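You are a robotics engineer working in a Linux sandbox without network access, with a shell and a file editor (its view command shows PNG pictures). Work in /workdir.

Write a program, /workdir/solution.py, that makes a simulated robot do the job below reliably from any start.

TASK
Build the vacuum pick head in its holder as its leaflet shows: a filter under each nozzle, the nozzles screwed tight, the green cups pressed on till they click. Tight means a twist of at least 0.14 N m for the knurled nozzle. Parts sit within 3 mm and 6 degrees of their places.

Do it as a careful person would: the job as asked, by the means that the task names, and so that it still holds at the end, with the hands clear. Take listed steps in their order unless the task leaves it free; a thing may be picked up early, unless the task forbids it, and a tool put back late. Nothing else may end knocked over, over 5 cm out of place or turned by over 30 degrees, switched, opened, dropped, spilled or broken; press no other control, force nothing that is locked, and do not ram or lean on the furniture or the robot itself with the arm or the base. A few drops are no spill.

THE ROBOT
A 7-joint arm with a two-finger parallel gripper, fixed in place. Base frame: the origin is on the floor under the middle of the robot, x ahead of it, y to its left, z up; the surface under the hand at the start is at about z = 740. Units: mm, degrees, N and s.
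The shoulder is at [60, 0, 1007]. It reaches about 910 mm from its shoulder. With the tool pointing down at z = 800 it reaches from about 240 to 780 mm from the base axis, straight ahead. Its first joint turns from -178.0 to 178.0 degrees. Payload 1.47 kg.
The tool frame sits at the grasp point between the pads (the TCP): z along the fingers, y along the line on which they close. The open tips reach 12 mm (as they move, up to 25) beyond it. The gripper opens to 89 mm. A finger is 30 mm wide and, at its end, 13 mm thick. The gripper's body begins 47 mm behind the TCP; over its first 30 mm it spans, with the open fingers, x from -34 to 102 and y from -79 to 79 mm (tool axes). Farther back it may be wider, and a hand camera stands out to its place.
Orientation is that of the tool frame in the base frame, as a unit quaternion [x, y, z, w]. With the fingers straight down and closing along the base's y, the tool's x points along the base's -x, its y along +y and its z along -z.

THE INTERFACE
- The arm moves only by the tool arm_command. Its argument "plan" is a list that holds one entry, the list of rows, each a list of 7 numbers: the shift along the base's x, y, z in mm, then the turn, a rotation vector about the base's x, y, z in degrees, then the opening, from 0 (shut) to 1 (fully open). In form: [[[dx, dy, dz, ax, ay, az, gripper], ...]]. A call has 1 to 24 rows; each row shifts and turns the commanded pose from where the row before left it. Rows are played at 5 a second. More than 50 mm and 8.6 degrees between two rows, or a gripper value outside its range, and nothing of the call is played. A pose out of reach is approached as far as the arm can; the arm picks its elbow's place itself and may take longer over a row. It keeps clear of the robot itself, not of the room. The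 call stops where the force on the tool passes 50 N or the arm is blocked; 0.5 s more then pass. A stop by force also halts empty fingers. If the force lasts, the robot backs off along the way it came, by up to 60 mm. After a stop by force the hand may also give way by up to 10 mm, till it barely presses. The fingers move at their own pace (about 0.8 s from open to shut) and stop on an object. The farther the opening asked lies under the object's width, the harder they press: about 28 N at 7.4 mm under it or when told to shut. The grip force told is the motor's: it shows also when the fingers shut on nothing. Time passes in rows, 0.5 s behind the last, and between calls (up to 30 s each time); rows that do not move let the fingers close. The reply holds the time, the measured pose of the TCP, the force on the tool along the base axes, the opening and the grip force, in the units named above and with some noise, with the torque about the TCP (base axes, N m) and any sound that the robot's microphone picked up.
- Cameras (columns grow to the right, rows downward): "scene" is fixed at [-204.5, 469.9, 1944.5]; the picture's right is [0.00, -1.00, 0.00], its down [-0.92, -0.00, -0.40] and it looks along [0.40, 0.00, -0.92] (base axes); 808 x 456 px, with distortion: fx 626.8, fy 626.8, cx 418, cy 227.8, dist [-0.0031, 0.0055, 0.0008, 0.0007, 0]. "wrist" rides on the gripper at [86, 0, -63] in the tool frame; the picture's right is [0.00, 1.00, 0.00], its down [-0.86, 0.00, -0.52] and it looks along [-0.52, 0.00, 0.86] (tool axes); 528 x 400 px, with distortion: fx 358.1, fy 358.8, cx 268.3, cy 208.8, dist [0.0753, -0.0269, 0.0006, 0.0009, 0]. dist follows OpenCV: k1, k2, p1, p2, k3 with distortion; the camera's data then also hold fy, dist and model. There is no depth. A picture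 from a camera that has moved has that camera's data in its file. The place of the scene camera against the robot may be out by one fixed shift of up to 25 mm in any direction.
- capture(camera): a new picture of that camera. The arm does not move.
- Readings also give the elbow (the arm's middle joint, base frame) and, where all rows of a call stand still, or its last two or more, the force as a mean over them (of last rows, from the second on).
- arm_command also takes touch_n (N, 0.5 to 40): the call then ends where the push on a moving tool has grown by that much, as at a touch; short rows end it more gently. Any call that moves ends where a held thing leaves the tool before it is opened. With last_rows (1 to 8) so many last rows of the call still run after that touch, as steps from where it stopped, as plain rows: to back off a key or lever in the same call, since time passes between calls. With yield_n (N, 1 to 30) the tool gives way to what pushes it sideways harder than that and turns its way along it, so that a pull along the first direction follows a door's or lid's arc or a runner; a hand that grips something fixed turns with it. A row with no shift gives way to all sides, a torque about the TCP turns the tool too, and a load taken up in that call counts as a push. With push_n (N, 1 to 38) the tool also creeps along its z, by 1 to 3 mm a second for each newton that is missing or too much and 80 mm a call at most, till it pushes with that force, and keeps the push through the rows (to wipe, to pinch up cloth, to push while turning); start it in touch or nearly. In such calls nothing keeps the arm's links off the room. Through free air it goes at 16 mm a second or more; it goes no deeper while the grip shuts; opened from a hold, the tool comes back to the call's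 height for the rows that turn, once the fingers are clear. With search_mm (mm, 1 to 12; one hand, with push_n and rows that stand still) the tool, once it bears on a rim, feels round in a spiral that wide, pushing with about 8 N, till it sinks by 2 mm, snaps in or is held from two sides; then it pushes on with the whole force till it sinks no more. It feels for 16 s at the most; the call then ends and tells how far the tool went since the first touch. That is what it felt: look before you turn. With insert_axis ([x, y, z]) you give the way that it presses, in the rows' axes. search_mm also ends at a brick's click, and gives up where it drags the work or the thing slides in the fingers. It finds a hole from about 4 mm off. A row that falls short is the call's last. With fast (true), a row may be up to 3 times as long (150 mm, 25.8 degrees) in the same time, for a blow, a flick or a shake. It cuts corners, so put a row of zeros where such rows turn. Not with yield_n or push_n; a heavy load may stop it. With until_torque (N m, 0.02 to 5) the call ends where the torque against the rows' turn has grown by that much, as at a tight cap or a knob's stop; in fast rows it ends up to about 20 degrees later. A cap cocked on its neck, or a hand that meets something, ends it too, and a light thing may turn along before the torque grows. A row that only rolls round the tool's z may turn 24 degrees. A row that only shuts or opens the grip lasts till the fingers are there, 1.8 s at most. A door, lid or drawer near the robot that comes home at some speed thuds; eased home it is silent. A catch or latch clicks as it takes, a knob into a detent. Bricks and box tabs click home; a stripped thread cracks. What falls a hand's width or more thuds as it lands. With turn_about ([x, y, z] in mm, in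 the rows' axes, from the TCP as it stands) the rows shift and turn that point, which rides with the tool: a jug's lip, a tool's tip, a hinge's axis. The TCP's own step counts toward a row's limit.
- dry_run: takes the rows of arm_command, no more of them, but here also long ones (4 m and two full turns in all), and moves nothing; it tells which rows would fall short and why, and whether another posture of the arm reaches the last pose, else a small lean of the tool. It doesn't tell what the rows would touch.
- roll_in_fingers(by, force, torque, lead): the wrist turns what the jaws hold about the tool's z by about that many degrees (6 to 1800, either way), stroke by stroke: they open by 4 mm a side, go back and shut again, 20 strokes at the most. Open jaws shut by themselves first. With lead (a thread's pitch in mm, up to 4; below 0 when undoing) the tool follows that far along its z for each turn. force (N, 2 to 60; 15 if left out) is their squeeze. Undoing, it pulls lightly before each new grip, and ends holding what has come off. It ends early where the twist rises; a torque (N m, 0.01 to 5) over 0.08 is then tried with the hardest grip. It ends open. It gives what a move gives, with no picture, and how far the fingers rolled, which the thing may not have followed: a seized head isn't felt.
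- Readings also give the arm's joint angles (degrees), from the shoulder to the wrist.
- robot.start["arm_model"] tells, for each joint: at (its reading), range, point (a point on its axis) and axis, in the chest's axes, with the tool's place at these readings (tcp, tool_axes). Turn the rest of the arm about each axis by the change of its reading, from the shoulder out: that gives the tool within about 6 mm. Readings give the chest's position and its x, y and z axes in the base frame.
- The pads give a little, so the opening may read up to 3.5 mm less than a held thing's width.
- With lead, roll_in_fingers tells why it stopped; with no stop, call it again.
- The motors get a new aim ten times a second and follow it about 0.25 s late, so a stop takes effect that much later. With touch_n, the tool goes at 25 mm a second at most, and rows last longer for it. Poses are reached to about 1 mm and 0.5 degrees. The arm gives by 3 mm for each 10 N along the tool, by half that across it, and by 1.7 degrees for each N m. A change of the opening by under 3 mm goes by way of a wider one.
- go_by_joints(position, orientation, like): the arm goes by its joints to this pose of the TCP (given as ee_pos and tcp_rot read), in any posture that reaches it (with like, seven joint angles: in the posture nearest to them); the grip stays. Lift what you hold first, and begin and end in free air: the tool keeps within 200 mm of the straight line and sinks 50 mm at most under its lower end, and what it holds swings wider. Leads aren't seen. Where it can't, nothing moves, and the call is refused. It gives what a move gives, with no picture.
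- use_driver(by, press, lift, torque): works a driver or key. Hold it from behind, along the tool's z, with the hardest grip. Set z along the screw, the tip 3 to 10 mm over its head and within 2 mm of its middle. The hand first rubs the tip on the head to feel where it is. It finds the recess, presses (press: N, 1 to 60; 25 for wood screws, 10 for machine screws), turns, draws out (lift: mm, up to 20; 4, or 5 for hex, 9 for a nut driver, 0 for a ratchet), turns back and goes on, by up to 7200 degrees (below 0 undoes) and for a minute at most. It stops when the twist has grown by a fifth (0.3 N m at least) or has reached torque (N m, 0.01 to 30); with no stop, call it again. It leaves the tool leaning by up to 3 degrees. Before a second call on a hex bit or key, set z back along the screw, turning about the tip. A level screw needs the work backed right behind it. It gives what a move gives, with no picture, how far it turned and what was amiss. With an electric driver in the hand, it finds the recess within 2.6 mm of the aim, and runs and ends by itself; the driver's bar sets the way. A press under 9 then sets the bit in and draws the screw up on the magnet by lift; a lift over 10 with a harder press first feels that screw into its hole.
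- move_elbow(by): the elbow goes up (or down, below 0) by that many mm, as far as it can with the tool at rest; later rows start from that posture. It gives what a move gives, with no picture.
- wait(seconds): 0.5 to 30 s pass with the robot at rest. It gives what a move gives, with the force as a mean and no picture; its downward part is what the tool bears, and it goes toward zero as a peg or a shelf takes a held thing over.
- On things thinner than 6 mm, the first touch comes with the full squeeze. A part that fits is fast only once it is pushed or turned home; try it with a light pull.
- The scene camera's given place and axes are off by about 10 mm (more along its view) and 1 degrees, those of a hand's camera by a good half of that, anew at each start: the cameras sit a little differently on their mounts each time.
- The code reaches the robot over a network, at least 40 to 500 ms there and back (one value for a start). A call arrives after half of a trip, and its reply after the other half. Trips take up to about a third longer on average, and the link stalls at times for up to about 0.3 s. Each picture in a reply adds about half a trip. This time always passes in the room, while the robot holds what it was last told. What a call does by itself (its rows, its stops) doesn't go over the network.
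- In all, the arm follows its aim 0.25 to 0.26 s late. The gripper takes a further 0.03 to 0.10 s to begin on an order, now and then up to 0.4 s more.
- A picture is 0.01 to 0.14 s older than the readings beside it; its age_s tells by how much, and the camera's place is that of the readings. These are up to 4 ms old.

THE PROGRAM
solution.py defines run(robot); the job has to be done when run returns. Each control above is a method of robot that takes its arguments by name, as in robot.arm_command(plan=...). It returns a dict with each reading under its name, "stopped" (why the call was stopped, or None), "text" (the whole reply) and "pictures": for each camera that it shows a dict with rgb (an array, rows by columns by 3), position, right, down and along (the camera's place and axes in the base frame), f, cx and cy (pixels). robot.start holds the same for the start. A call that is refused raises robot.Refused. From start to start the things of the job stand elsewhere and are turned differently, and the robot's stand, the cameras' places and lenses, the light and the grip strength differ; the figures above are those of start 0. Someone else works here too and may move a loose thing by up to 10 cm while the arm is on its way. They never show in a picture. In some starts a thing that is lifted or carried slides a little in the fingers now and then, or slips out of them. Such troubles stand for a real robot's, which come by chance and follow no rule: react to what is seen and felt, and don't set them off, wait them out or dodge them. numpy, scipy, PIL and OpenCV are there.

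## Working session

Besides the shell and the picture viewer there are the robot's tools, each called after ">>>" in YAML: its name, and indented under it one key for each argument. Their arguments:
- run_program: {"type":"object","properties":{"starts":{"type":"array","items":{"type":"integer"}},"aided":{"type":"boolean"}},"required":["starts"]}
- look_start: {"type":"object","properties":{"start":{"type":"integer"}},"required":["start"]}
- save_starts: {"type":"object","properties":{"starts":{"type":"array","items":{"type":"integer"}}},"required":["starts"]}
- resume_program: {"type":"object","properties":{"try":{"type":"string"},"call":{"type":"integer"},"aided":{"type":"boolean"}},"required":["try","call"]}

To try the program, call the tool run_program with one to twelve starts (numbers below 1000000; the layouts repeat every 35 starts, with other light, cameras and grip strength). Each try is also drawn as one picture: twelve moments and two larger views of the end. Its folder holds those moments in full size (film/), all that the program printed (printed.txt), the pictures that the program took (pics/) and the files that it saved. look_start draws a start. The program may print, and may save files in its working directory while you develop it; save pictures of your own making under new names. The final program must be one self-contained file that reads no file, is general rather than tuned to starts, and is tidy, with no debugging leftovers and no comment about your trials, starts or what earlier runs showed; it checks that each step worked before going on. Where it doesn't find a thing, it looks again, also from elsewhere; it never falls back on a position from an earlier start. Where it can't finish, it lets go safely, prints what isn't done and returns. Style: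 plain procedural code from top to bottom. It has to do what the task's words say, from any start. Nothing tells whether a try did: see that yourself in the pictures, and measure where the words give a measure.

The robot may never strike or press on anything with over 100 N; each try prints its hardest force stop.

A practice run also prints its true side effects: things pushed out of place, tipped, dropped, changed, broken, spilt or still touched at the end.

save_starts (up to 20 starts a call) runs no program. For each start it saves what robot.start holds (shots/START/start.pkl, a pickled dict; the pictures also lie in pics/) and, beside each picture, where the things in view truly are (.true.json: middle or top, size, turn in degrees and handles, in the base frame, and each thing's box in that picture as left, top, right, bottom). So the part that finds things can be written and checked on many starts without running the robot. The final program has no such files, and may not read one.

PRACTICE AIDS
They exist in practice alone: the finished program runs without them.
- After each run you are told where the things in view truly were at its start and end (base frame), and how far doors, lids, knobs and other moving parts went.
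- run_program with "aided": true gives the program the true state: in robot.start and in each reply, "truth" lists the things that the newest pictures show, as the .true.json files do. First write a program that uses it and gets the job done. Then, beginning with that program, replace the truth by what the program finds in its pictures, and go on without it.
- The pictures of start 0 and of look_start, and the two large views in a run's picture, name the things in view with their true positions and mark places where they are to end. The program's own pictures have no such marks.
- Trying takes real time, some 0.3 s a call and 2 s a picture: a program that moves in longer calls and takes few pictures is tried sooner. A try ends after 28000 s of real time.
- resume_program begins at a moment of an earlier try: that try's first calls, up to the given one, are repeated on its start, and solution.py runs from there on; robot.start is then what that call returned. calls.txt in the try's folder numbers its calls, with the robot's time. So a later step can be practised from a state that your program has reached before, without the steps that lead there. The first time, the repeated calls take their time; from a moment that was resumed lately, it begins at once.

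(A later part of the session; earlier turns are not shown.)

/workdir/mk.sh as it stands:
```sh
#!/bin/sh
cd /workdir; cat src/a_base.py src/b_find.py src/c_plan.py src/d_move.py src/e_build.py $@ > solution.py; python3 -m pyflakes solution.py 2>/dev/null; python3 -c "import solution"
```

```bash
cd /workdir && cat src/z_dev.py tmp/ed.py tmp/lg.sh tmp/br.sh; ./mk.sh src/z_dev.py; ls runs | tail -5
```

```text
import pickle as _pickle
np.set_printoptions(suppress=True, precision=1, linewidth=250)
_LOG = []
_S = dict(n=0, pic=0, w=None)
def _wrap(name, after):
    f = globals()[name]
    def g(*a, **k):
        r = f(*a, **k)
        after(r, *a, **k)
        return r
    globals()[name] = g
def _note(*a):
    line = '[%d p%d] ' % (_S['n'], _S['pic']) + ' '.join(str(x) for x in a)
    open('dev.txt', 'a').write(line + '\n')
def _cmd(r, w, control, **k):
    _S['n'] += 1; _S['w'] = w
    q = w['reply']
    extra = [l for l in q['text'].split('\n') if l.startswith(('heard', 'out of', 'fingers r')) or 'search' in l or 'sank' in l]
    if r or extra or control != 'arm_command' or 'search_mm' in k:
        _note('   ', control, {a: b for a, b in k.items() if a not in ('plan', 'position', 'orientation', 'like')}, 't', q['time'], np.array(q['ee_pos']), 'F', q['wrist_force'], 'w', q['grip_width'], str(r)[:70], extra, np.array(q['joint angles']).round().astype(int) if control == 'move_elbow' else '')
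_wrap('command', _cmd)
def _snap(r, w):
    _S['pic'] += 1
    _LOG.append(('snap', _S['pic'], w['reply']['grip_width'], _S['truth'], w['reply']['ee_pos'], w['reply']['tcp_rot']))
_wrap('snapshot', _snap)
def _rel(w, p): return (p - w['holder']['p']) @ w['holder']['R']
def _holder(r, w, e):
    _note('holder', w['holder']['p'], '%.2f' % w['holder']['score'], w['mount'])
    _LOG.append(('cal', w['holder'], w['mount'].copy(), w['bench']))
_wrap('find_holder', _holder)
_wrap('match_holder', lambda r, *a: _note('match', r['p'], '%.2f' % r['score']))
_wrap('find_parts', lambda r, w, v: _note('parts', ' '.join('%s%s%s' % (p['kind'][0], p['p'].round().astype(int), '' if p['R'][2, 2] > .99 else 'az%.1f' % p['R'][2, 2]) for p in w['loose'])))
_wrap('fit', lambda r, *a, **k: _S.update(fit=r))
def _seen(r, views, part, least):
    _note('  seen', part['kind'], part['p'], 'LOST %.2f' % _S['fit']['score'] if not r else '%s %.2f' % (r['p'] - part['p'], r['score']))
    _LOG.append(('seen', _S['pic'], part, r))
_wrap('seen_again', _seen)
def _held(r, w, hold):
    _note('  held', hold['p'], 'same' if r is hold else 'SLID %s %.1f' % (r['p'] - hold['p'], angle_between(r['R'][:, 2], hold['R'][:, 2])), '%.2f' % _S['fit']['score'])
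    _LOG.append(('held', _S['pic'], hold, _S['fit']))
_wrap('after_slide', _held)
_wrap('aim', lambda r, w, p, R: _note('  aim', pose(w)[0] - p, np.array(w['reply']['joint angles']).round().astype(int)))
_wrap('put_in', lambda r, w, hold, end: _note(' put', hold['kind'], r, in_hand(*pose(w), hold)['p'] - end['p']))
_wrap('put_down', lambda r, w, hold, end: _note(' down', hold['kind'], r, end['p'], np.array(w['reply']['joint angles']).round().astype(int)))
_wrap('pick', lambda r, w, part, hold: _note(' pick', r and r['p'] - hold['p'], w['reply']['grip_width'], np.array(w['reply']['joint angles']).round().astype(int)))
_wrap('screw_tight', lambda r, w, n: _note(' screw', r))
_wrap('on_seat', lambda r, v, goal: (_note(' sits', goal['kind'], len(v), sits_right(r, goal), _S['fit']['p'] - goal['p'], '%.2f' % _S['fit']['score']), _LOG.append(('sits', _S['pic'], goal, r))))
def _next(r, w, parts, goal):
    if not r: return _note('plan', goal['kind'], 'NONE', len(parts))
    h = r['hold']
    _note('plan', goal['kind'], 'c%.0f t%.0f' % (r['cost'], np.degrees(np.arctan2(h['R'][0, 2], -h['R'][2, 2]))), h['p'], ['%.0f' % angle_between(tool_for(r[e]['p'], r[e]['R'], h)[1][:, 2], -UP) for e in ('start', 'end')], 'STAGE' * (r['goal'] is not goal))
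_wrap('next_move', _next)
_wrap('travel', lambda r, w, p, R, hold=None: r and _note('   travel', r[:60], p, pose(w)[0], np.array(w['reply']['joint angles'])))
class _Robot:
    def __init__(s, robot): s.r = robot
    def __getattr__(s, n): return getattr(s.r, n)
    def capture(s, **k):
        r = s.r.capture(**k); _S['n'] += 1; _S['truth'] = r.get('truth'); return r
_run = run
def run(robot):
    try:
        _run(_Robot(robot))
    finally:
        _pickle.dump(_LOG, open('dev.pkl', 'wb'))
def sub(f,a,b):
    s=open(f).read(); assert s.count(a)==1,(f,a,s.count(a)); open(f,'w').write(s.replace(a,b))
def cut(f,a,b,new):
    s=open(f).read(); i=s.index(a); j=s.index(b,i+1) if b else len(s); open(f,'w').write(s[:i]+new+s[j:])
A,B,C,D,E,Z=['/workdir/src/%s.py'%n for n in('a_base','b_find','c_plan','d_move','e_build','z_dev')]
#!/bin/sh
# lg.sh run [from-pattern]
sed 's/stopped in row [0-9]*: //; s/the force on the tool changed by as much as was ask/TOUCH/; s/arm_command //; s/.push_n.: 10, .search_mm.: 4, .insert_axis.: .0, 0, -1./SEARCH/; s/it sank and bears.*/SANK/; s/.size.: \[[^]]*\], //; s/, .foot_top_z.*//; s/roll_in_fingers {[^}]*}/ROLL/; s/the twist at the wrist rose to the torque asked for/TIGHT/; s/  */ /g' /workdir/runs/$1/dev.txt | sed -n "/${2:-holder}/,\$p" | cut -c1-170
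#!/bin/sh
# brief: only the unusual lines
for r in "$@"; do echo "== $r: $(tr '\n' ' ' < /workdir/runs/$r/printed.txt | cut -c1-300)"; /workdir/tmp/lg.sh $r | grep -E 'LOST|SLID|NONE|False|None *[0-9]|STAGE|travel|left the|elbow|go_by|parts|DROP|down|thud|force|block|out of' | grep -v 'ROLL\|TOUCH' | cut -c1-150; done
020_start55
020_start56
020_start57
020_start58
020_start59
```

>>> run_program:
  starts: [60,61,62,63,64,65,66,67,68,69,70,71]

```text
start 60: the program ran to its end; ended at 739 s after 246 calls; force stops 0; side effects: none; picture: runs/021_start60/film.png
truly, at the start (base frame, mm): pick head body middle [300.0, 341.0, 769.0], turned -13.0 degrees; bronze filter middle [409.0, 537.0, 752.0], turned -71.0 degrees; bronze filter middle [227.0, 460.0, 752.0], turned -123.0 degrees; bronze filter middle [298.0, 635.0, 752.0], turned -163.0 degrees; knurled nozzle middle [166.0, 420.0, 764.0], turned -76.0 degrees; suction cup middle [488.0, 396.0, 753.0], turned -170.0 degrees; knurled nozzle middle [369.0, 601.0, 764.0], turned -127.0 degrees; suction cup middle [354.0, 188.0, 753.0], turned -33.0 degrees; knurled nozzle middle [472.0, 300.0, 764.0], turned -37.0 degrees; suction cup middle [645.0, 367.0, 753.0], turned -50.0 degrees
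truly, at the end (base frame, mm): pick head body middle [357.0, 428.0, 779.0], turned 135.0 degrees; knurled nozzle middle [318.0, 468.0, 823.0], turned -60.0 degrees; suction cup middle [397.0, 389.0, 851.0], turned -125.0 degrees; knurled nozzle middle [357.0, 428.0, 823.0], turned -162.0 degrees; suction cup middle [357.0, 428.0, 851.0], turned -7.0 degrees; knurled nozzle middle [397.0, 389.0, 823.0], turned 60.0 degrees; suction cup middle [318.0, 468.0, 851.0], turned -85.0 degrees; pick head leaflet middle [551.0, 621.0, 873.0], turned -45.0 degrees
The pick head is built.

start 61: the program ran to its end; ended at 796 s after 257 calls; force stops 0; side effects: none; picture: runs/021_start61/film.png
truly, at the start (base frame, mm): pick head body middle [118.0, 583.0, 769.0], turned 74.0 degrees; bronze filter middle [284.0, 311.0, 752.0], turned -92.0 degrees; bronze filter middle [118.0, 401.0, 752.0], turned 52.0 degrees; bronze filter middle [224.0, 658.0, 752.0], turned -169.0 degrees; knurled nozzle middle [385.0, 134.0, 764.0], turned 7.0 degrees; suction cup middle [421.0, 280.0, 753.0], turned -70.0 degrees; knurled nozzle middle [171.0, 384.0, 764.0], turned 0.0 degrees; suction cup middle [285.0, 485.0, 763.0], turned 171.0 degrees; knurled nozzle middle [354.0, 237.0, 764.0], turned 161.0 degrees; suction cup middle [406.0, 388.0, 753.0], turned -102.0 degrees; pick head leaflet middle [502.0, 523.0, 873.0], turned -48.0 degrees
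truly, at the end (base frame, mm): pick head body middle [287.0, 428.0, 779.0], turned -45.0 degrees; knurled nozzle middle [287.0, 428.0, 823.0], turned 51.0 degrees; suction cup middle [247.0, 468.0, 851.0], turned -124.0 degrees; knurled nozzle middle [326.0, 389.0, 823.0], turned 28.0 degrees; suction cup middle [326.0, 389.0, 851.0], turned -174.0 degrees; knurled nozzle middle [247.0, 468.0, 823.0], turned -113.0 degrees; suction cup middle [287.0, 428.0, 851.0], turned -57.0 degrees; pick head leaflet middle [502.0, 523.0, 873.0], turned -48.0 degrees
The pick head is built.

start 62: the program ran to its end; ended at 786 s after 246 calls; force stops 0; side effects: none; picture: runs/021_start62/film.png
truly, at the start (base frame, mm): pick head body middle [289.0, 354.0, 769.0], turned -36.0 degrees; bronze filter middle [216.0, 309.0, 752.0], turned -87.0 degrees; bronze filter middle [125.0, 648.0, 752.0], turned 56.0 degrees; bronze filter middle [351.0, 555.0, 752.0], turned 38.0 degrees; knurled nozzle middle [436.0, 190.0, 764.0], turned 120.0 degrees; suction cup middle [439.0, 349.0, 751.0], turned 71.0 degrees; knurled nozzle middle [146.0, 441.0, 764.0], turned 98.0 degrees; suction cup middle [189.0, 478.0, 753.0], turned 7.0 degrees; knurled nozzle middle [518.0, 420.0, 764.0], turned -164.0 degrees; suction cup middle [386.0, 220.0, 753.0], turned 169.0 degrees
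truly, at the end (base frame, mm): pick head body middle [321.0, 464.0, 779.0], turned -45.0 degrees; knurled nozzle middle [321.0, 464.0, 823.0], turned 86.0 degrees; suction cup middle [361.0, 424.0, 851.0], turned 159.0 degrees; knurled nozzle middle [282.0, 503.0, 823.0], turned 114.0 degrees; suction cup middle [282.0, 503.0, 851.0], turned 22.0 degrees; knurled nozzle middle [361.0, 424.0, 823.0], turned -79.0 degrees; suction cup middle [321.0, 464.0, 851.0], turned -165.0 degrees; pick head leaflet middle [514.0, 629.0, 873.0], turned -43.0 degrees
The pick head is built.

start 63: the program ran to its end; ended at 728 s after 269 calls; force stops 0; side effects: none; picture: runs/021_start63/film.png
truly, at the start (base frame, mm): pick head body middle [259.0, 399.0, 769.0], turned 161.0 degrees; bronze filter middle [326.0, 277.0, 752.0], turned 161.0 degrees; bronze filter middle [324.0, 632.0, 752.0], turned -47.0 degrees; bronze filter middle [392.0, 552.0, 752.0], turned 114.0 degrees; knurled nozzle middle [514.0, 421.0, 764.0], turned -145.0 degrees; suction cup middle [358.0, 234.0, 753.0], turned -12.0 degrees; knurled nozzle middle [438.0, 296.0, 764.0], turned 83.0 degrees; suction cup middle [491.0, 462.0, 753.0], turned -55.0 degrees; knurled nozzle middle [403.0, 485.0, 764.0], turned -25.0 degrees; suction cup middle [526.0, 342.0, 753.0], turned 59.0 degrees; blue hose plug middle [-58.0, 618.0, 747.0], turned 45.0 degrees; yellow hose plug middle [-29.0, 647.0, 747.0], turned 45.0 degrees; blue hose plug middle [-1.0, 675.0, 747.0], turned 45.0 degrees
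truly, at the end (base frame, mm): pick head body middle [358.0, 428.0, 779.0], turned -45.0 degrees; knurled nozzle middle [318.0, 467.0, 823.0], turned -141.0 degrees; suction cup middle [318.0, 467.0, 851.0], turned 32.0 degrees; knurled nozzle middle [397.0, 388.0, 823.0], turned -161.0 degrees; suction cup middle [358.0, 428.0, 851.0], turned -130.0 degrees; knurled nozzle middle [358.0, 428.0, 823.0], turned -18.0 degrees; suction cup middle [397.0, 388.0, 851.0], turned 164.0 degrees; pick head leaflet middle [527.0, 622.0, 873.0], turned -46.0 degrees
The pick head is built.

start 64: the program ran to its end; ended at 884 s after 324 calls; force stops 0; side effects: none; picture: runs/021_start64/film.png
truly, at the start (base frame, mm): pick head body middle [471.0, 119.0, 769.0], turned 79.0 degrees; bronze filter middle [738.0, 118.0, 752.0], turned 129.0 degrees; bronze filter middle [548.0, 440.0, 752.0], turned -170.0 degrees; bronze filter middle [576.0, 374.0, 752.0], turned -54.0 degrees; knurled nozzle middle [752.0, -60.0, 764.0], turned 93.0 degrees; suction cup middle [679.0, 232.0, 753.0], turned 51.0 degrees; knurled nozzle middle [589.0, -22.0, 764.0], turned -176.0 degrees; suction cup middle [637.0, 287.0, 753.0], turned -148.0 degrees; knurled nozzle middle [678.0, -42.0, 764.0], turned 102.0 degrees; suction cup middle [548.0, 23.0, 753.0], turned -103.0 degrees; yellow hose plug middle [218.0, 399.0, 747.0], turned 45.0 degrees; blue hose plug middle [190.0, 371.0, 747.0], turned 45.0 degrees
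truly, at the end (base frame, mm): pick head body middle [605.0, 180.0, 779.0], turned -45.0 degrees; knurled nozzle middle [644.0, 141.0, 823.0], turned 154.0 degrees; suction cup middle [565.0, 220.0, 851.0], turned 27.0 degrees; knurled nozzle middle [605.0, 180.0, 823.0], turned -110.0 degrees; suction cup middle [644.0, 141.0, 851.0], turned -172.0 degrees; knurled nozzle middle [565.0, 220.0, 823.0], turned 106.0 degrees; suction cup middle [605.0, 180.0, 851.0], turned -87.0 degrees; pick head leaflet middle [798.0, 374.0, 873.0], turned -45.0 degrees
The pick head is built.

start 65: the program ran to its end; ended at 838 s after 309 calls; force stops 0; side effects: none; picture: runs/021_start65/film.png
truly, at the start (base frame, mm): pick head body middle [412.0, 242.0, 769.0], turned 10.0 degrees; bronze filter middle [488.0, 456.0, 752.0], turned 143.0 degrees; bronze filter middle [710.0, 213.0, 752.0], turned 60.0 degrees; bronze filter middle [277.0, 245.0, 752.0], turned -161.0 degrees; knurled nozzle middle [596.0, 350.0, 764.0], turned -4.0 degrees; suction cup middle [613.0, 42.0, 753.0], turned 132.0 degrees; knurled nozzle middle [496.0, 48.0, 764.0], turned -82.0 degrees; suction cup middle [657.0, 267.0, 753.0], turned 23.0 degrees; knurled nozzle middle [669.0, 169.0, 764.0], turned 129.0 degrees; suction cup middle [538.0, 102.0, 753.0], turned -128.0 degrees; blue hose plug middle [119.0, 441.0, 747.0], turned 45.0 degrees; blue hose plug middle [176.0, 498.0, 747.0], turned 45.0 degrees; yellow hose plug middle [202.0, 524.0, 747.0], turned -135.0 degrees
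truly, at the end (base frame, mm): pick head body middle [534.0, 251.0, 779.0], turned -45.0 degrees; knurled nozzle middle [534.0, 251.0, 823.0], turned 9.0 degrees; suction cup middle [534.0, 251.0, 851.0], turned 157.0 degrees; knurled nozzle middle [495.0, 291.0, 823.0], turned -96.0 degrees; suction cup middle [574.0, 211.0, 851.0], turned 8.0 degrees; knurled nozzle middle [574.0, 211.0, 823.0], turned 94.0 degrees; suction cup middle [495.0, 291.0, 851.0], turned -134.0 degrees; pick head leaflet middle [729.0, 430.0, 873.0], turned -46.0 degrees
The pick head is built.

start 66: the program ran to its end; ended at 959 s after 326 calls; force stops 0; side effects: none; picture: runs/021_start66/film.png
truly, at the start (base frame, mm): pick head body middle [140.0, 668.0, 769.0], turned 72.0 degrees; bronze filter middle [307.0, 457.0, 752.0], turned 41.0 degrees; bronze filter middle [261.0, 412.0, 752.0], turned -147.0 degrees; bronze filter middle [356.0, 370.0, 752.0], turned -168.0 degrees; knurled nozzle middle [503.0, 556.0, 764.0], turned 37.0 degrees; suction cup middle [416.0, 639.0, 753.0], turned 63.0 degrees; knurled nozzle middle [515.0, 256.0, 764.0], turned 22.0 degrees; suction cup middle [612.0, 510.0, 753.0], turned 32.0 degrees; knurled nozzle middle [376.0, 302.0, 764.0], turned 134.0 degrees; suction cup middle [344.0, 467.0, 753.0], turned -114.0 degrees
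truly, at the end (base frame, mm): pick head body middle [393.0, 534.0, 779.0], turned 135.0 degrees; knurled nozzle middle [433.0, 494.0, 823.0], turned 63.0 degrees; suction cup middle [393.0, 534.0, 851.0], turned 38.0 degrees; knurled nozzle middle [393.0, 534.0, 823.0], turned 46.0 degrees; suction cup middle [353.0, 574.0, 851.0], turned 87.0 degrees; knurled nozzle middle [353.0, 574.0, 823.0], turned -170.0 degrees; suction cup middle [433.0, 494.0, 851.0], turned -112.0 degrees; pick head leaflet middle [631.0, 675.0, 873.0], turned -45.0 degrees
The pick head is built.

start 67: the program ran to its end; ended at 811 s after 258 calls; force stops 0; side effects: none; picture: runs/021_start67/film.png
truly, at the start (base frame, mm): pick head body middle [60.0, 530.0, 769.0], turned -117.0 degrees; bronze filter middle [395.0, 410.0, 752.0], turned 103.0 degrees; bronze filter middle [405.0, 592.0, 752.0], turned -168.0 degrees; bronze filter middle [232.0, 568.0, 752.0], turned -125.0 degrees; knurled nozzle middle [207.0, 619.0, 764.0], turned -84.0 degrees; suction cup middle [576.0, 626.0, 753.0], turned 86.0 degrees; knurled nozzle middle [498.0, 395.0, 764.0], turned 152.0 degrees; suction cup middle [561.0, 376.0, 753.0], turned -46.0 degrees; knurled nozzle middle [255.0, 324.0, 764.0], turned -50.0 degrees; suction cup middle [280.0, 606.0, 753.0], turned 163.0 degrees
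truly, at the end (base frame, mm): pick head body middle [350.0, 505.0, 779.0], turned -180.0 degrees; knurled nozzle middle [406.0, 506.0, 823.0], turned -91.0 degrees; suction cup middle [406.0, 506.0, 851.0], turned 62.0 degrees; knurled nozzle middle [350.0, 505.0, 823.0], turned 172.0 degrees; suction cup middle [350.0, 505.0, 851.0], turned -26.0 degrees; knurled nozzle middle [294.0, 505.0, 823.0], turned -59.0 degrees; suction cup middle [294.0, 505.0, 851.0], turned 144.0 degrees; pick head leaflet middle [303.0, 769.0, 873.0], turned 1.0 degrees
The pick head is built.

start 68: the program ran to its end; ended at 682 s after 240 calls; force stops 0; side effects: none; picture: runs/021_start68/film.png
truly, at the start (base frame, mm): pick head body middle [531.0, 522.0, 769.0], turned 95.0 degrees; bronze filter middle [427.0, 679.0, 752.0], turned 32.0 degrees; bronze filter middle [187.0, 563.0, 752.0], turned 39.0 degrees; bronze filter middle [420.0, 413.0, 752.0], turned -142.0 degrees; knurled nozzle middle [450.0, 326.0, 764.0], turned -174.0 degrees; suction cup middle [385.0, 350.0, 753.0], turned -136.0 degrees; knurled nozzle middle [551.0, 386.0, 764.0], turned 70.0 degrees; suction cup middle [731.0, 411.0, 753.0], turned -22.0 degrees; knurled nozzle middle [666.0, 329.0, 764.0], turned -106.0 degrees; suction cup middle [406.0, 277.0, 753.0], turned -12.0 degrees
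truly, at the end (base frame, mm): pick head body middle [428.0, 499.0, 779.0], turned 135.0 degrees; knurled nozzle middle [467.0, 459.0, 823.0], turned -118.0 degrees; suction cup middle [388.0, 539.0, 851.0], turned -102.0 degrees; knurled nozzle middle [428.0, 499.0, 823.0], turned 85.0 degrees; suction cup middle [467.0, 459.0, 851.0], turned 3.0 degrees; knurled nozzle middle [388.0, 539.0, 823.0], turned 20.0 degrees; suction cup middle [428.0, 499.0, 851.0], turned 2.0 degrees; pick head leaflet middle [621.0, 692.0, 873.0], turned -45.0 degrees
The pick head is built.

start 69: the program ran to its end; ended at 746 s after 261 calls; force stops 0; side effects: none; picture: runs/021_start69/film.png
truly, at the start (base frame, mm): pick head body middle [348.0, 258.0, 769.0], turned -42.0 degrees; bronze filter middle [683.0, 273.0, 752.0], turned -177.0 degrees; bronze filter middle [707.0, 228.0, 752.0], turned -23.0 degrees; bronze filter middle [545.0, 120.0, 752.0], turned -179.0 degrees; knurled nozzle middle [489.0, 396.0, 764.0], turned 122.0 degrees; suction cup middle [548.0, 61.0, 753.0], turned 161.0 degrees; knurled nozzle middle [411.0, 139.0, 764.0], turned -126.0 degrees; suction cup middle [745.0, 173.0, 753.0], turned -89.0 degrees; knurled nozzle middle [457.0, 202.0, 764.0], turned 79.0 degrees; suction cup middle [594.0, 330.0, 753.0], turned -162.0 degrees
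truly, at the end (base frame, mm): pick head body middle [534.0, 251.0, 779.0], turned -45.0 degrees; knurled nozzle middle [574.0, 211.0, 823.0], turned -12.0 degrees; suction cup middle [494.0, 290.0, 851.0], turned 156.0 degrees; knurled nozzle middle [494.0, 290.0, 823.0], turned -151.0 degrees; suction cup middle [574.0, 211.0, 851.0], turned -153.0 degrees; knurled nozzle middle [534.0, 251.0, 823.0], turned 93.0 degrees; suction cup middle [534.0, 251.0, 851.0], turned -166.0 degrees; pick head leaflet middle [727.0, 444.0, 873.0], turned -45.0 degrees
The pick head is built.

start 70: the program ran to its end; ended at 830 s after 275 calls; force stops 0; side effects: none; picture: runs/021_start70/film.png
truly, at the start (base frame, mm): pick head body middle [338.0, 554.0, 769.0], turned 28.0 degrees; bronze filter middle [177.0, 493.0, 752.0], turned 95.0 degrees; bronze filter middle [314.0, 670.0, 752.0], turned -174.0 degrees; bronze filter middle [79.0, 463.0, 752.0], turned -160.0 degrees; knurled nozzle middle [217.0, 421.0, 764.0], turned -98.0 degrees; suction cup middle [306.0, 317.0, 753.0], turned 79.0 degrees; knurled nozzle middle [152.0, 533.0, 764.0], turned -14.0 degrees; suction cup middle [207.0, 347.0, 753.0], turned 164.0 degrees; knurled nozzle middle [463.0, 511.0, 764.0], turned -110.0 degrees; suction cup middle [357.0, 424.0, 763.0], turned -150.0 degrees; pick head leaflet middle [480.0, 692.0, 873.0], turned -45.0 degrees
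truly, at the end (base frame, mm): pick head body middle [286.0, 499.0, 779.0], turned 135.0 degrees; knurled nozzle middle [247.0, 538.0, 823.0], turned -83.0 degrees; suction cup middle [247.0, 538.0, 851.0], turned 116.0 degrees; knurled nozzle middle [326.0, 459.0, 823.0], turned -88.0 degrees; suction cup middle [286.0, 499.0, 851.0], turned 160.0 degrees; knurled nozzle middle [286.0, 499.0, 823.0], turned -137.0 degrees; suction cup middle [326.0, 459.0, 851.0], turned -5.0 degrees; pick head leaflet middle [480.0, 692.0, 873.0], turned -45.0 degrees
The pick head is built.

start 71: the program ran to its end; ended at 864 s after 324 calls; force stops 0; side effects: none; picture: runs/021_start71/film.png
truly, at the start (base frame, mm): pick head body middle [662.0, 264.0, 769.0], turned -50.0 degrees; bronze filter middle [484.0, 496.0, 752.0], turned 177.0 degrees; bronze filter middle [533.0, 441.0, 752.0], turned 23.0 degrees; bronze filter middle [330.0, 203.0, 752.0], turned -30.0 degrees; knurled nozzle middle [669.0, 157.0, 764.0], turned 8.0 degrees; suction cup middle [530.0, 95.0, 753.0], turned 49.0 degrees; knurled nozzle middle [578.0, 349.0, 764.0], turned -27.0 degrees; suction cup middle [408.0, 130.0, 753.0], turned 0.0 degrees; knurled nozzle middle [450.0, 201.0, 764.0], turned -71.0 degrees; suction cup middle [790.0, 166.0, 753.0], turned -5.0 degrees
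truly, at the end (base frame, mm): pick head body middle [534.0, 251.0, 779.0], turned -45.0 degrees; knurled nozzle middle [574.0, 212.0, 823.0], turned -5.0 degrees; suction cup middle [494.0, 290.0, 851.0], turned 44.0 degrees; knurled nozzle middle [534.0, 251.0, 823.0], turned -42.0 degrees; suction cup middle [534.0, 251.0, 851.0], turned 11.0 degrees; knurled nozzle middle [494.0, 290.0, 823.0], turned -75.0 degrees; suction cup middle [574.0, 212.0, 851.0], turned 51.0 degrees; pick head leaflet middle [727.0, 444.0, 873.0], turned -45.0 degrees
The pick head is built.
```

```bash
cd /workdir && tmp/br.sh $(for i in 60 61 62 63 64 65 66 67 68 69 70 71; do echo 021_start$i; done)
```

```text
== 021_start60: The pick head is built. 
[33 p14] parts b[300 341 740] f[409 538 740] f[298 636 740] f[227 461 740] n[165 420 740] n[369 602 740] n[472 301 740] c[354 188 740] c[488 397 740] 
[35 p14] go_by_joints {} t 76.9 [393.4 462.4 979.8] F [-0.2, 0.2, 0.3] w 88.9 None [] 
[221 p56] go_by_joints {} t 688.9 [393. 462.7 979.5] F [-0.5, -0.3, 0.5] w 31.4 None [] 
== 021_start61: The pick head is built. 
[36 p14] parts b[117 584 739] f[224 660 739] f[284 312 739] f[118 401 739] n[385 135 739] n[171 385 739] n[354 238 739] c[407 389 739] c[285 487 749] 
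[193 p48] go_by_joints {} t 645.4 [322.8 462. 979.6] F [0.0, -0.4, -0.9] w 40.5 None [] 
== 021_start62: The pick head is built. 
[34 p14] parts b[290 353 740] f[216 308 740] f[352 554 740] f[125 648 740] n[437 189 740] n[146 440 740] n[519 420 740] c[189 478 740] c[387 219 740] 
[36 p14] go_by_joints {} t 85.8 [357.2 497.8 979.9] F [-0.5, -0.3, -0.2] w 88.9 None [] 
[119 p33] move_elbow {'by': 150} t 293.3 [436.9 187.5 828.3] F [0.0, -0.7, -0.2] w 39.7 None ['out of reach, approached as far as the arm can: row 1']
[127 p35] move_elbow {'by': 150} t 307.0 [435.4 188.5 828.3] F [0.1, 0.4, -0.7] w 28.2 None ['out of reach, approached as far as the arm can: row 1'] 
== 021_start63: The pick head is built. 
[41 p14] parts b[258 399 741] f[325 277 741] f[391 552 741] f[323 632 741] n[402 485 741] n[438 296 741] n[514 421 741] c[357 234 741] c[492 463 741] 
[131 p33] go_by_joints {} t 261.6 [394.9 462. 979.2] F [0.1, -0.1, 0.0] w 22.0 None [] 
== 021_start64: The pick head is built. 
[41 p14] parts b[471 118 738] f[548 439 738] f[576 373 738] f[738 117 738] n[678 -43 738] n[589 -23 738] n[752 -62 738] c[548 22 738] c[637 287 738] c
[65 p17] move_elbow {'by': 150} t 134.0 [584. 199.5 905.3] F [0.2, 0.2, 1.1] w 43.6 None ['out of reach, approached as far as the arm can: row 1'] [ 3
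[132 p34] seen nozzle [678.4 -43.1 737.7] LOST 0.00
[132 p34] pick None 39.6 [ 3 38 -8 88 6 55 -7]
[167 p45] parts n[589 -23 738] n[594 -74 738] n[752 -61 738] c[679 232 738] c[548 22 738] c[637 287 738]
[175 p48] sits nozzle 3 False [-1.2 4.6 9.5] 0.19
== 021_start65: The pick head is built. 
[41 p14] parts b[412 241 739] f[710 212 739] f[488 455 739] f[276 244 739] n[669 168 739] n[496 47 739] n[596 350 739] c[613 42 739] c[657 267 739] c[
[43 p14] go_by_joints {} t 82.8 [570.4 286.6 979.5] F [0.0, 0.5, -0.6] w 89.0 None [] 
[96 p25] held [-0.3 0. 40.6] SLID [-0. 0.1 -1.4] 0.0 1.00
[123 p31] go_by_joints {} t 259.6 [569.9 284.7 979.5] F [-1.2, -0.2, 0.0] w 21.7 None [] 
[179 p42] seen nozzle [669.3 168.4 739.4] LOST 0.00
[179 p42] pick None 40.0 [ 24 40 -11 84 8 57 11]
[210 p53] parts n[750 174 739] c[657 267 739] c[537 101 739] c[613 41 739]
[217 p56] sits nozzle 3 False [-3.6 3. 4.2] 0.18
== 021_start66: The pick head is built. 
[40 p14] parts b[140 668 740] f[356 371 740] f[261 412 740] f[307 457 740] n[516 256 740] n[377 302 740] n[503 557 740] c[344 467 766]az-1.0 c[417 640
[55 p15] put body False [ 0.6 -0.9 7.9]
[91 p26] parts b[393 534 750] f[356 371 740] f[261 412 740] f[307 457 740] n[516 256 740] n[377 302 740] n[504 557 740] c[344 467 766]az-1.0 c[417 640
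[121 p33] held [ 0.1 0. 43.4] SLID [-0. -0.1 1.4] 0.0 1.00
[187 p48] held [ 0.4 0. 32.7] SLID [-0. -0.1 2.5] 0.0 1.00
[287 p68] plan cup c64 t-130 [ 5.2 0. 11.1] ['50', '40'] STAGE
[302 p70] down cup True [326.7 429.4 759.7] [ 13 34 30 108 25 58 54]
== 021_start67: The pick head is built. 
[32 p14] parts b[ 61 531 740] f[396 410 740] f[406 593 740] f[232 568 740] n[499 396 740] n[256 324 740] n[208 619 740] c[577 627 766]az-1.0 c[562 377
[183 p47] move_elbow {'by': 150} t 631.6 [321.6 505.6 907.1] F [-0.7, 0.3, 0.5] w 39.5 None ['out of reach, approached as far as the arm can: row 1'] 
[218 p56] plan cup c71 t-130 [ 5.2 0. 11.1] ['50', '40'] STAGE
[231 p58] down cup True [414.7 381.5 759.2] [22 56 21 65 7 93 38]
[242 p61] held [ 9.5 0. 32.3] SLID [1.9 0. 1.1] 0.0 0.87
[254 p64] move_elbow {'by': 150} t 804.5 [322.8 505.5 907.4] F [0.2, 0.1, 0.1] w 31.5 None ['out of reach, approached as far as the arm can: row 1'] [
== 021_start68: The pick head is built. 
[36 p14] parts b[530 522 739] f[426 679 739] f[186 562 739] f[419 413 739] n[449 325 739] n[665 329 739] n[551 386 739] c[405 277 739] c[384 349 739] 
[38 p14] go_by_joints {} t 75.8 [463.8 533.9 980.1] F [0.4, -0.1, -0.3] w 88.6 None [] 
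[234 p61] go_by_joints {} t 671.2 [463.1 533.5 979.7] F [-0.3, -0.8, 0.4] w 31.4 None [] 
== 021_start69: The pick head is built. 
[38 p14] parts b[347 258 739] f[682 273 739] f[706 228 739] f[545 121 739] n[411 140 739] n[456 202 739] n[488 396 739] c[547 61 739] c[745 174 739] c
== 021_start70: The pick head is built. 
[40 p14] parts b[338 553 739] f[314 670 739] f[ 79 462 739] f[177 492 739] n[217 420 739] n[463 510 739] n[152 533 739] c[207 345 739] c[306 316 739] 
[249 p56] go_by_joints {} t 767.3 [321.9 533.7 979.8] F [-0.1, 0.3, 0.6] w 31.0 None [] 
[261 p59] held [ 2.9 0. 35.2] SLID [-0.2 0.3 -1.2] 0.0 0.95
== 021_start71: The pick head is built. 
[43 p14] parts b[663 265 740] f[331 203 740] f[484 497 740] f[533 441 740] n[670 157 740] n[450 201 740] n[579 350 740] c[408 130 740] c[531 95 740] c
[135 p34] seen nozzle [579.3 349.9 739.8] LOST 0.00
[135 p34] pick None 39.4 [38 38 -5 86 4 56 2]
[168 p45] parts n[670 157 740] n[450 201 740] n[601 288 740] c[408 130 740] c[531 95 740] c[791 166 740]
[175 p48] sits nozzle 3 False [-0.1 2. 4.8] 0.15
[187 p51] held [ 0.3 0. 31.8] SLID [-0. -0. 3.9] 0.0 1.00
[269 p66] held [-1.4 0. 32.9] SLID [ 0. 0.1 -1.1] 0.0 0.95
[314 p75] move_elbow {'by': 150} t 845.9 [513.9 270. 906.4] F [-0.1, -0.7, -0.2] w 31.3 None ['out of reach, approached as far as the arm can: row 1']
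```

View /workdir/runs/021_start66/film.png

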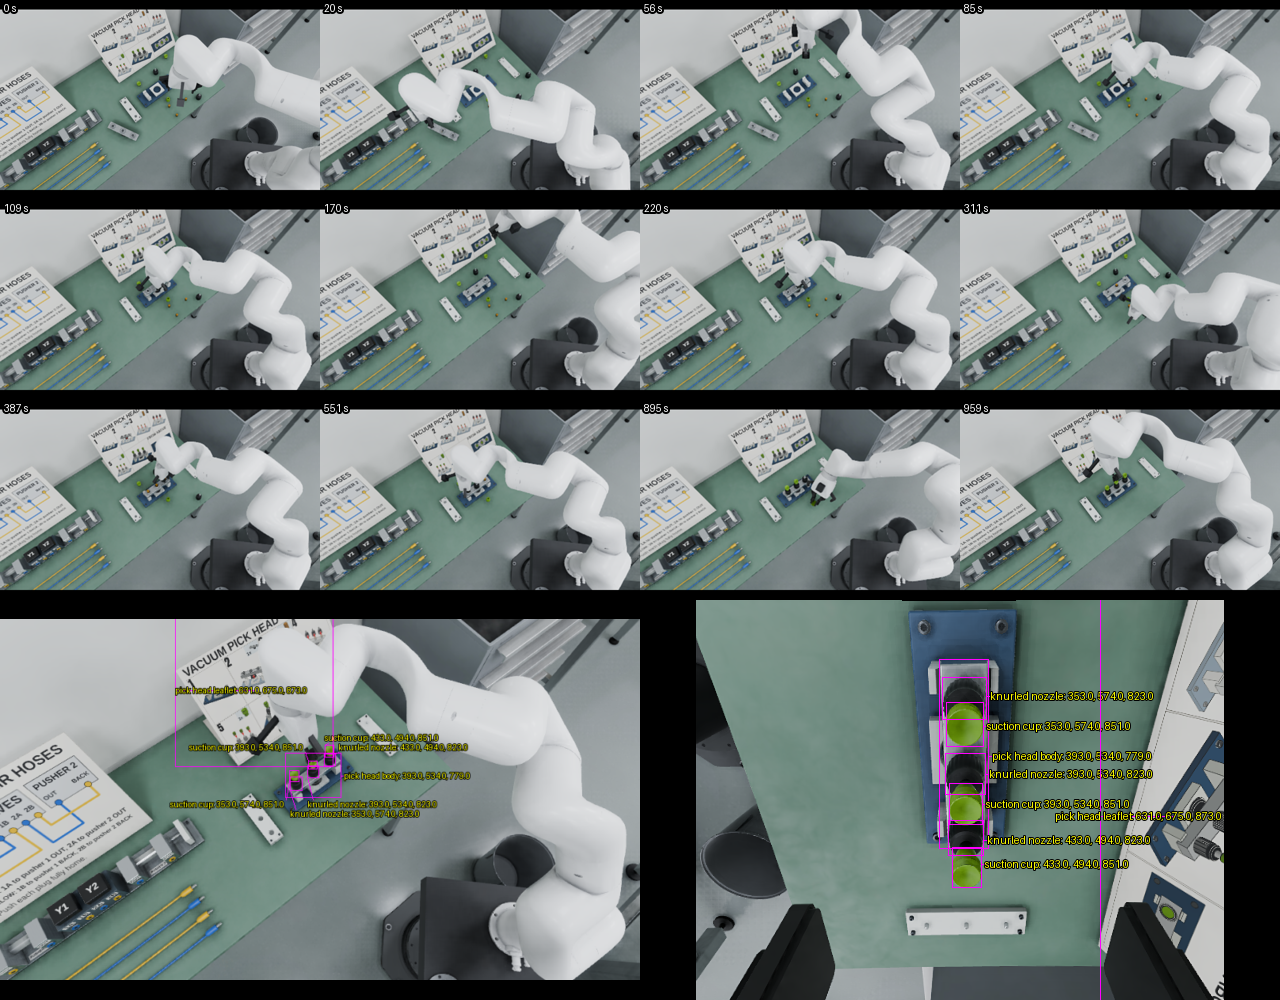

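```bash
cd /workdir && ls tmp/*.png | head -50; ls runs/021_start66/pics | head -40; tmp/lg.sh 021_start66 | head -40
```

```text
tmp/a.png
tmp/b.png
tmp/c.png
tmp/s1.png
tmp/s2.png
tmp/s3.png
tmp/s4.png
tmp/s5.png
tmp/w1.png
000_scene.json
000_scene.png
000_wrist.json
000_wrist.png
001_scene.json
001_scene.png
005_wrist.json
005_wrist.png
008_wrist.json
008_wrist.png
012_wrist.json
012_wrist.png
015_wrist.json
015_wrist.png
019_wrist.json
019_wrist.png
023_wrist.json
023_wrist.png
027_wrist.json
027_wrist.png
030_wrist.json
030_wrist.png
033_wrist.json
033_wrist.png
037_wrist.json
037_wrist.png
041_wrist.json
041_wrist.png
045_wrist.json
045_wrist.png
048_wrist.json
048_wrist.png
052_wrist.json
052_wrist.png
056_wrist.json
056_wrist.png
082_wrist.json
082_wrist.png
086_wrist.json
086_wrist.png
[40 p14] holder [392.5 534.2 740.1] 0.83 [-0.7 -3.1 -8.4 -0.7 0.2 -0.4]
[40 p14] parts b[140 668 740] f[356 371 740] f[261 412 740] f[307 457 740] n[516 256 740] n[377 302 740] n[503 557 740] c[344 467 766]az-1.0 c[417 640 740] c[613 511 740]
[40 p14] plan body c1 t0 [-0. 0. 55.] ['0', '0'] 
[43 p15] seen body [139.5 668.5 740.1] [0.5 0.4 0. ] 0.93
[47 p15] pick [ 0.5 0. -0.2] 34.0 [84 47 -2 67 2 65 10]
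[53 p15] aim [-0.3 0.4 0.2] [ 54 39 6 84 -4 57 -74]
[54 p15] {'touch_n': 8} t 115.1 [393. 532.7 813.4] F [0.6, 0.9, -1.2] w 34.0 TOUCH [] 
[55 p15] {SEARCH} t 132.5 [394.2 532.3 812.4] F [-0.3, 4.2, -1.4] w 34.0 None [] 
[55 p15] put body False [ 0.6 -0.9 7.9]
[57 p15] {'touch_n': 3} t 138.3 [394.2 531.6 823.8] F [0.5, 1.0, -2.8] w 34.0 TOUCHe [] 
[91 p26] parts b[393 534 750] f[356 371 740] f[261 412 740] f[307 457 740] n[516 256 740] n[377 302 740] n[504 557 740] c[344 467 766]az-1.0 c[417 640 740] c[613 511 740]
[91 p26] plan body c2 t0 [-0. 0. 55.] ['0', '0'] 
[96 p27] seen body [392.7 533.9 750.1] [-0. 0.2 0. ] 0.96
[100 p27] pick [-0.8 0. 1.7] 34.2 [ 49 38 13 82 -9 61 -72]
[102 p27] aim [ 0.3 -0.1 0.2] [ 49 40 12 84 -10 57 -72]
[103 p27] put body True [ 0.2 -0.4 0.1]
[111 p30] sits body 3 True [ 0.8 -0.1 0.1] 0.87
[111 p30] plan filter c6 t0 [-0. 0. 41.] ['0', '0'] 
[114 p31] seen filter [355.6 370.6 740.1] [-0.3 0.2 0. ] 1.00
[117 p32] seen filter [355.4 370.8 740.1] [-0.2 -0.1 0. ] 1.00
[119 p32] pick [0.1 0. 2.4] 11.4 [ 62 11 -11 127 3 42 -1]
[121 p33] held [ 0.1 0. 43.4] SLID [-0. -0.1 1.4] 0.0 1.00
[124 p33] aim [ 0.2 -0. -0.2] [64 37 -8 84 5 60 0]
[125 p33] put filter True [-0.4 -0.1 1.4]
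[128 p34] sits filter 1 True [-0.3 -0. -0.1] 0.88
[128 p34] plan filter c6 t0 [-0. 0. 41.] ['0', '0'] 
[132 p35] seen filter [260.6 411.9 740.1] [-0.1 -0.1 0. ] 1.00
[135 p36] seen filter [260.5 411.7 740.1] [-0.2 -0.2 0. ] 0.99
[137 p36] pick [-0. 0. 1.4] 12.2 [ 70 9 -6 130 2 42 3]
[140 p37] held [-0. 0. 42.4] same 0.89
[144 p37] aim [0.5 0.7 0.3] [66 41 -5 78 3 62 -4]
[145 p37] {'touch_n': 8} t 328.9 [353.7 573.3 848.5] F [-0.5, -0.8, 0.8] w 12.2 TOUCH [] 
[146 p37] {SEARCH} t 332.1 [353.3 573.3 840.1] F [-0.6, -1.1, 0.3] w 12.2 SANK
[146 p37] put filter True [ 0.5 0.9 -0. ]
[149 p38] sits filter 1 True [ 0.1 -0.1 -1.5] 0.88
[149 p38] plan filter c6 t0 [-0. 0. 41.] ['0', '0'] 
[153 p39] seen filter [306.7 457. 740.1] [-0.6 0.3 -0. ] 1.00
[156 p40] seen filter [306.1 457.2 740.1] [-0.1 -0.2 0. ] 1.00
[158 p40] pick [-0.4 0. 1.2] 12.0 [ 73 19 -12 116 5 46 38]
[161 p41] held [-0.4 0. 42.2] same 1.00
```

```bash
cd /workdir && for r in runs/01[0-9]_* runs/02*; do if grep -q 'put body False' $r/dev.txt 2>/dev/null; then echo == $r; tmp/lg.sh $(basename $r) | grep -B5 -A3 'put body False'; fi; done; echo; for r in runs/01[5-9]_* runs/02*; do tmp/lg.sh $(basename $r) 2>/dev/null| grep -m1 -B3 'put body' | grep -E 'TOUCH|SEARCH|put body' | tr '\n' ' ' | cut -c1-250; echo; done | sort | uniq | awk 'NF' | grep -c TOUCH
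```

```text
== runs/014_start14
[43 p14] held [ 1.2 -0. 56.1] d [0.4 0.4 1.5] [ 0.1 0.7 -0.1] 0.69 120
[46 p15] held [ 1.2 -0. 56.1] d [-0.9 0.9 2.1] [0.3 0.4 0.1] 0.65 118
[48 p15] aim [ 0.3 0.1 -0.2] [ 95. 30.7 -22. 102.2 15.1 49.8 66.3]
[49 p15] {'touch_n': 5} t 91.2 [199.3 554.7 810.1] F [0.6, -0.3, -2.6] w 34.2 TOUCH []
[50 p15] {SEARCH} t 108.4 [199.5 554.9 809.6] F [-0.3, 2.5, 5.0] w 34.2 None []
[50 p15] put body False [ 0.7 -0.3 3.7]
== runs/020_start57
[41 p15] seen body [387. 166.7 739.2] [-0.2 0.1 0. ] 0.80
[45 p15] pick [0.1 0. 0.7] 34.0 [ 15 -9 13 148 3 41 -49]
[48 p15] aim [-0.1 0.4 -0.2] [ 14 18 7 119 -4 43 68]
[49 p15] {'touch_n': 8} t 94.5 [533.5 180.1 813.4] F [0.5, -0.3, -2.7] w 34.0 TOUCH [] 
[50 p15] {SEARCH} t 101.7 [532.8 180.1 812.8] F [0.5, 0.5, -2.4] w 34.0 SANK
[50 p15] put body False [-0.7 0.7 7.9]
[52 p15] {'touch_n': 3} t 107.5 [533.2 180.3 812.8] F [-0.3, -0.5, -3.2] w 34.0 TOUCH [] 
[84 p26] parts b[536 179 749] f[556 291 739] f[602 268 739] f[515 382 739] n[462 21 739] n[745 -44 739] n[604 -5 739] c[486 80 739] c[546 -16 739] c[664 73 739]
[84 p26] plan body c2 t0 [-0. 0. 55.] ['0', '0'] 
== runs/021_start66
[43 p15] seen body [139.5 668.5 740.1] [0.5 0.4 0. ] 0.93
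[47 p15] pick [ 0.5 0. -0.2] 34.0 [84 47 -2 67 2 65 10]
[53 p15] aim [-0.3 0.4 0.2] [ 54 39 6 84 -4 57 -74]
[54 p15] {'touch_n': 8} t 115.1 [393. 532.7 813.4] F [0.6, 0.9, -1.2] w 34.0 TOUCH [] 
[55 p15] {SEARCH} t 132.5 [394.2 532.3 812.4] F [-0.3, 4.2, -1.4] w 34.0 None [] 
[55 p15] put body False [ 0.6 -0.9 7.9]
[57 p15] {'touch_n': 3} t 138.3 [394.2 531.6 823.8] F [0.5, 1.0, -2.8] w 34.0 TOUCHe [] 
[91 p26] parts b[393 534 750] f[356 371 740] f[261 412 740] f[307 457 740] n[516 256 740] n[377 302 740] n[504 557 740] c[344 467 766]az-1.0 c[417 640 740] c[613 511 740]
[91 p26] plan body c2 t0 [-0. 0. 55.] ['0', '0'] 

25
```

```bash
cd /workdir && for r in runs/01[5-9]_* runs/02*; do echo -n "$(basename $r) "; tmp/lg.sh $(basename $r) 2>/dev/null| grep -m1 -B3 'put body' | grep -E 'TOUCH|SEARCH|put body' | sed 's/\[[0-9]* p[0-9]*\]//; s/t [0-9.]* //' | tr '\n' ' ' | cut -c1-220; echo; done | grep TOUCH; sed -n 50,62p runs/021_start66/calls.txt | cut -c1-250
```

```text
016_start0  {'touch_n': 5} [285.9 498.8 805.1] F [-0.1, -0.7, -2.6] w 33.8 TOUCH []  put body True [-0.1 0. 0.2] 
016_start10  {'touch_n': 5} [533.4 251.9 814.6] F [-0.2, 0.4, -3.0] w 34.0 TOUCH []  {SEARCH} [533.1 253. 804.3] F [-4.1, -11.5, 6.2] w 34.0 None []  put body True [-0.5 0.1 0. ] 
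016_start11  {'touch_n': 5} [358. 568.6 803. ] F [-0.5, -0.2, -1.9] w 33.9 TOUCH []  put body True [-0.4 0.6 0.3] 
016_start14  {'touch_n': 5} [200.6 554.7 804.4] F [0.7, 1.1, -2.3] w 34.1 TOUCH []  put body True [ 1.7 -0.5 0.4] 
016_start16  {'touch_n': 5} [501.7 454.9 807.8] F [-0.1, 0.1, -1.4] w 33.8 TOUCH []  {SEARCH} [500.4 454.1 808.3] F [0.7, 2.4, -1.3] w 33.8 SANK  put body True [-0.2 -0.4 6. ] 
016_start24  {'touch_n': 5} [323.7 461.6 803.5] F [0.2, 0.5, -2.4] w 34.0 TOUCH []  put body True [-0.2 0.4 0.4] 
016_start26  {'touch_n': 5} [305.6 408. 805.2] F [0.7, 0.4, -1.3] w 34.1 TOUCH []  put body True [ 0.3 -0.5 0.3] 
016_start31  {'touch_n': 5} [391.3 534.4 806. ] F [-0.5, 0.4, -1.6] w 33.9 TOUCH []  put body True [-0.5 -0.1 -0. ] 
016_start33  {'touch_n': 5} [431.2 495.7 805.7] F [0.8, -0.1, -2.1] w 34.1 TOUCH []  put body True [-0.3 0.1 0.3] 
016_start5  {'touch_n': 5} [393.1 462.2 817. ] F [-1.7, 1.9, -2.8] w 33.9 TOUCH []  {SEARCH} [392. 463.6 804.8] F [-0.8, 1.0, -2.3] w 33.9 SANK  put body True [-2. 1.5 -0. ] 
016_start9  {'touch_n': 5} [391.9 534.8 803.6] F [0.0, -0.1, -1.9] w 34.2 TOUCH []  put body True [-0.3 1. 0.3] 
017_start10  {'touch_n': 8} [533.4 251.9 805.8] F [-0.6, -0.1, -3.4] w 34.0 TOUCH []   put body True [ 0.4 -0.1 -0.2] 
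017_start24  {'touch_n': 8} [324.2 460.2 803.6] F [0.0, 0.2, -2.7] w 34.3 TOUCH []   put body True [-0.2 0. -0. ] 
017_start26  {'touch_n': 8} [306.6 408.1 814.9] F [-0.1, 0.4, -3.3] w 34.1 TOUCH []   {SEARCH} [306.2 407.5 803.9] F [12.1, -8.9, 6.7] w 34.1 None []   put body True [-0.3 0.1 0.2] 
017_start5  {'touch_n': 8} [392.2 463.2 803.2] F [-0.4, 0.4, -2.5] w 34.1 TOUCH []   put body True [-1.3 1.5 0.2] 
018_start28  {'touch_n': 8} [358.1 427. 808. ] F [0.4, 1.0, -2.2] w 34.1 TOUCH []   put body True [ 0.9 -0.1 2.9] 
019_start43  {'touch_n': 8} [393.8 532.8 811.9] F [0.5, 0.1, -2.4] w 34.2 TOUCH []   put body True [ 0.2 -0. 6.7] 
020_start54  {'touch_n': 8} [393.4 462.4 801.9] F [0.0, 0.1, -3.2] w 34.0 TOUCH []   put body True [-0.4 0.3 -0.1] 
020_start55  {'touch_n': 8} [535. 250.2 810.2] F [-0.4, 0.4, -1.9] w 34.1 TOUCH []   put body True [ 0.7 -0.3 3.7] 
020_start57  {'touch_n': 8} [533.5 180.1 813.4] F [0.5, -0.3, -2.7] w 34.0 TOUCH []   {SEARCH} [532.8 180.1 812.8] F [0.5, 0.5, -2.4] w 34.0 SANK  put body False [-0.7 0.7 7.9] 
021_start63  {'touch_n': 8} [356.3 429.5 806.2] F [-1.3, 0.1, -3.8] w 34.1 TOUCH []   put body True [-1. 1.1 0. ] 
021_start64  {'touch_n': 8} [604.8 180.1 814.3] F [-1.4, 0.2, -3.2] w 34.1 TOUCH []   {SEARCH} [603.9 180.5 802.9] F [-0.5, 1.5, -2.1] w 34.1 SANK  put body True [-0.4 0.4 -0.1] 
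021_start66  {'touch_n': 8} [393. 532.7 813.4] F [0.6, 0.9, -1.2] w 34.0 TOUCH []   {SEARCH} [394.2 532.3 812.4] F [-0.3, 4.2, -1.4] w 34.0 None []   put body False [ 0.6 -0.9 7.9] 
021_start67  {'touch_n': 8} [350.4 506.1 815.7] F [-0.3, -1.2, -2.8] w 34.1 TOUCH []   {SEARCH} [349.6 505. 804.8] F [0.4, 0.9, -1.4] w 34.1 SANK  put body True [-0.5 -0.3 -0.1] 
021_start71  {'touch_n': 8} [534.5 251.8 815.6] F [-0.4, -0.6, -3.6] w 34.3 TOUCH []   {SEARCH} [533.5 251. 804.7] F [0.3, 1.2, -2.4] w 34.3 SANK  put body True [-0.4 -0.1 0.2] 
50 106.1 s arm_command
51 107.7 s arm_command
52 109.1 s arm_command
53 110.6 s arm_command
54 115.1 s arm_command
55 132.5 s arm_command
56 135.6 s arm_command
57 138.3 s arm_command
58 139.5 s arm_command
59 141.6 s arm_command
60 143.2 s arm_command
61 147.1 s arm_command
62 147.5 s capture
```

```bash
cd /workdir && python3 -c "
from PIL import Image
import glob
fs=sorted(glob.glob('runs/021_start66/pics/*_wrist.png'))[1:15]
W=Image.new('RGB',(528*4,400*4))
for i,f in enumerate(fs): W.paste(Image.open(f),((i%4)*528,(i//4)*400))
W.resize((1584,1200)).save('tmp/a.png')"; ls runs | head -20
```

```text
002_start1
004_start10
005_start10
006_start10
007_start10
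008_start10
009_start10
010_start0
010_start1
010_start2
010_start3
010_start4
010_start5
011_start11
011_start12
011_start13
011_start14
011_start15
011_start16
011_start17
```

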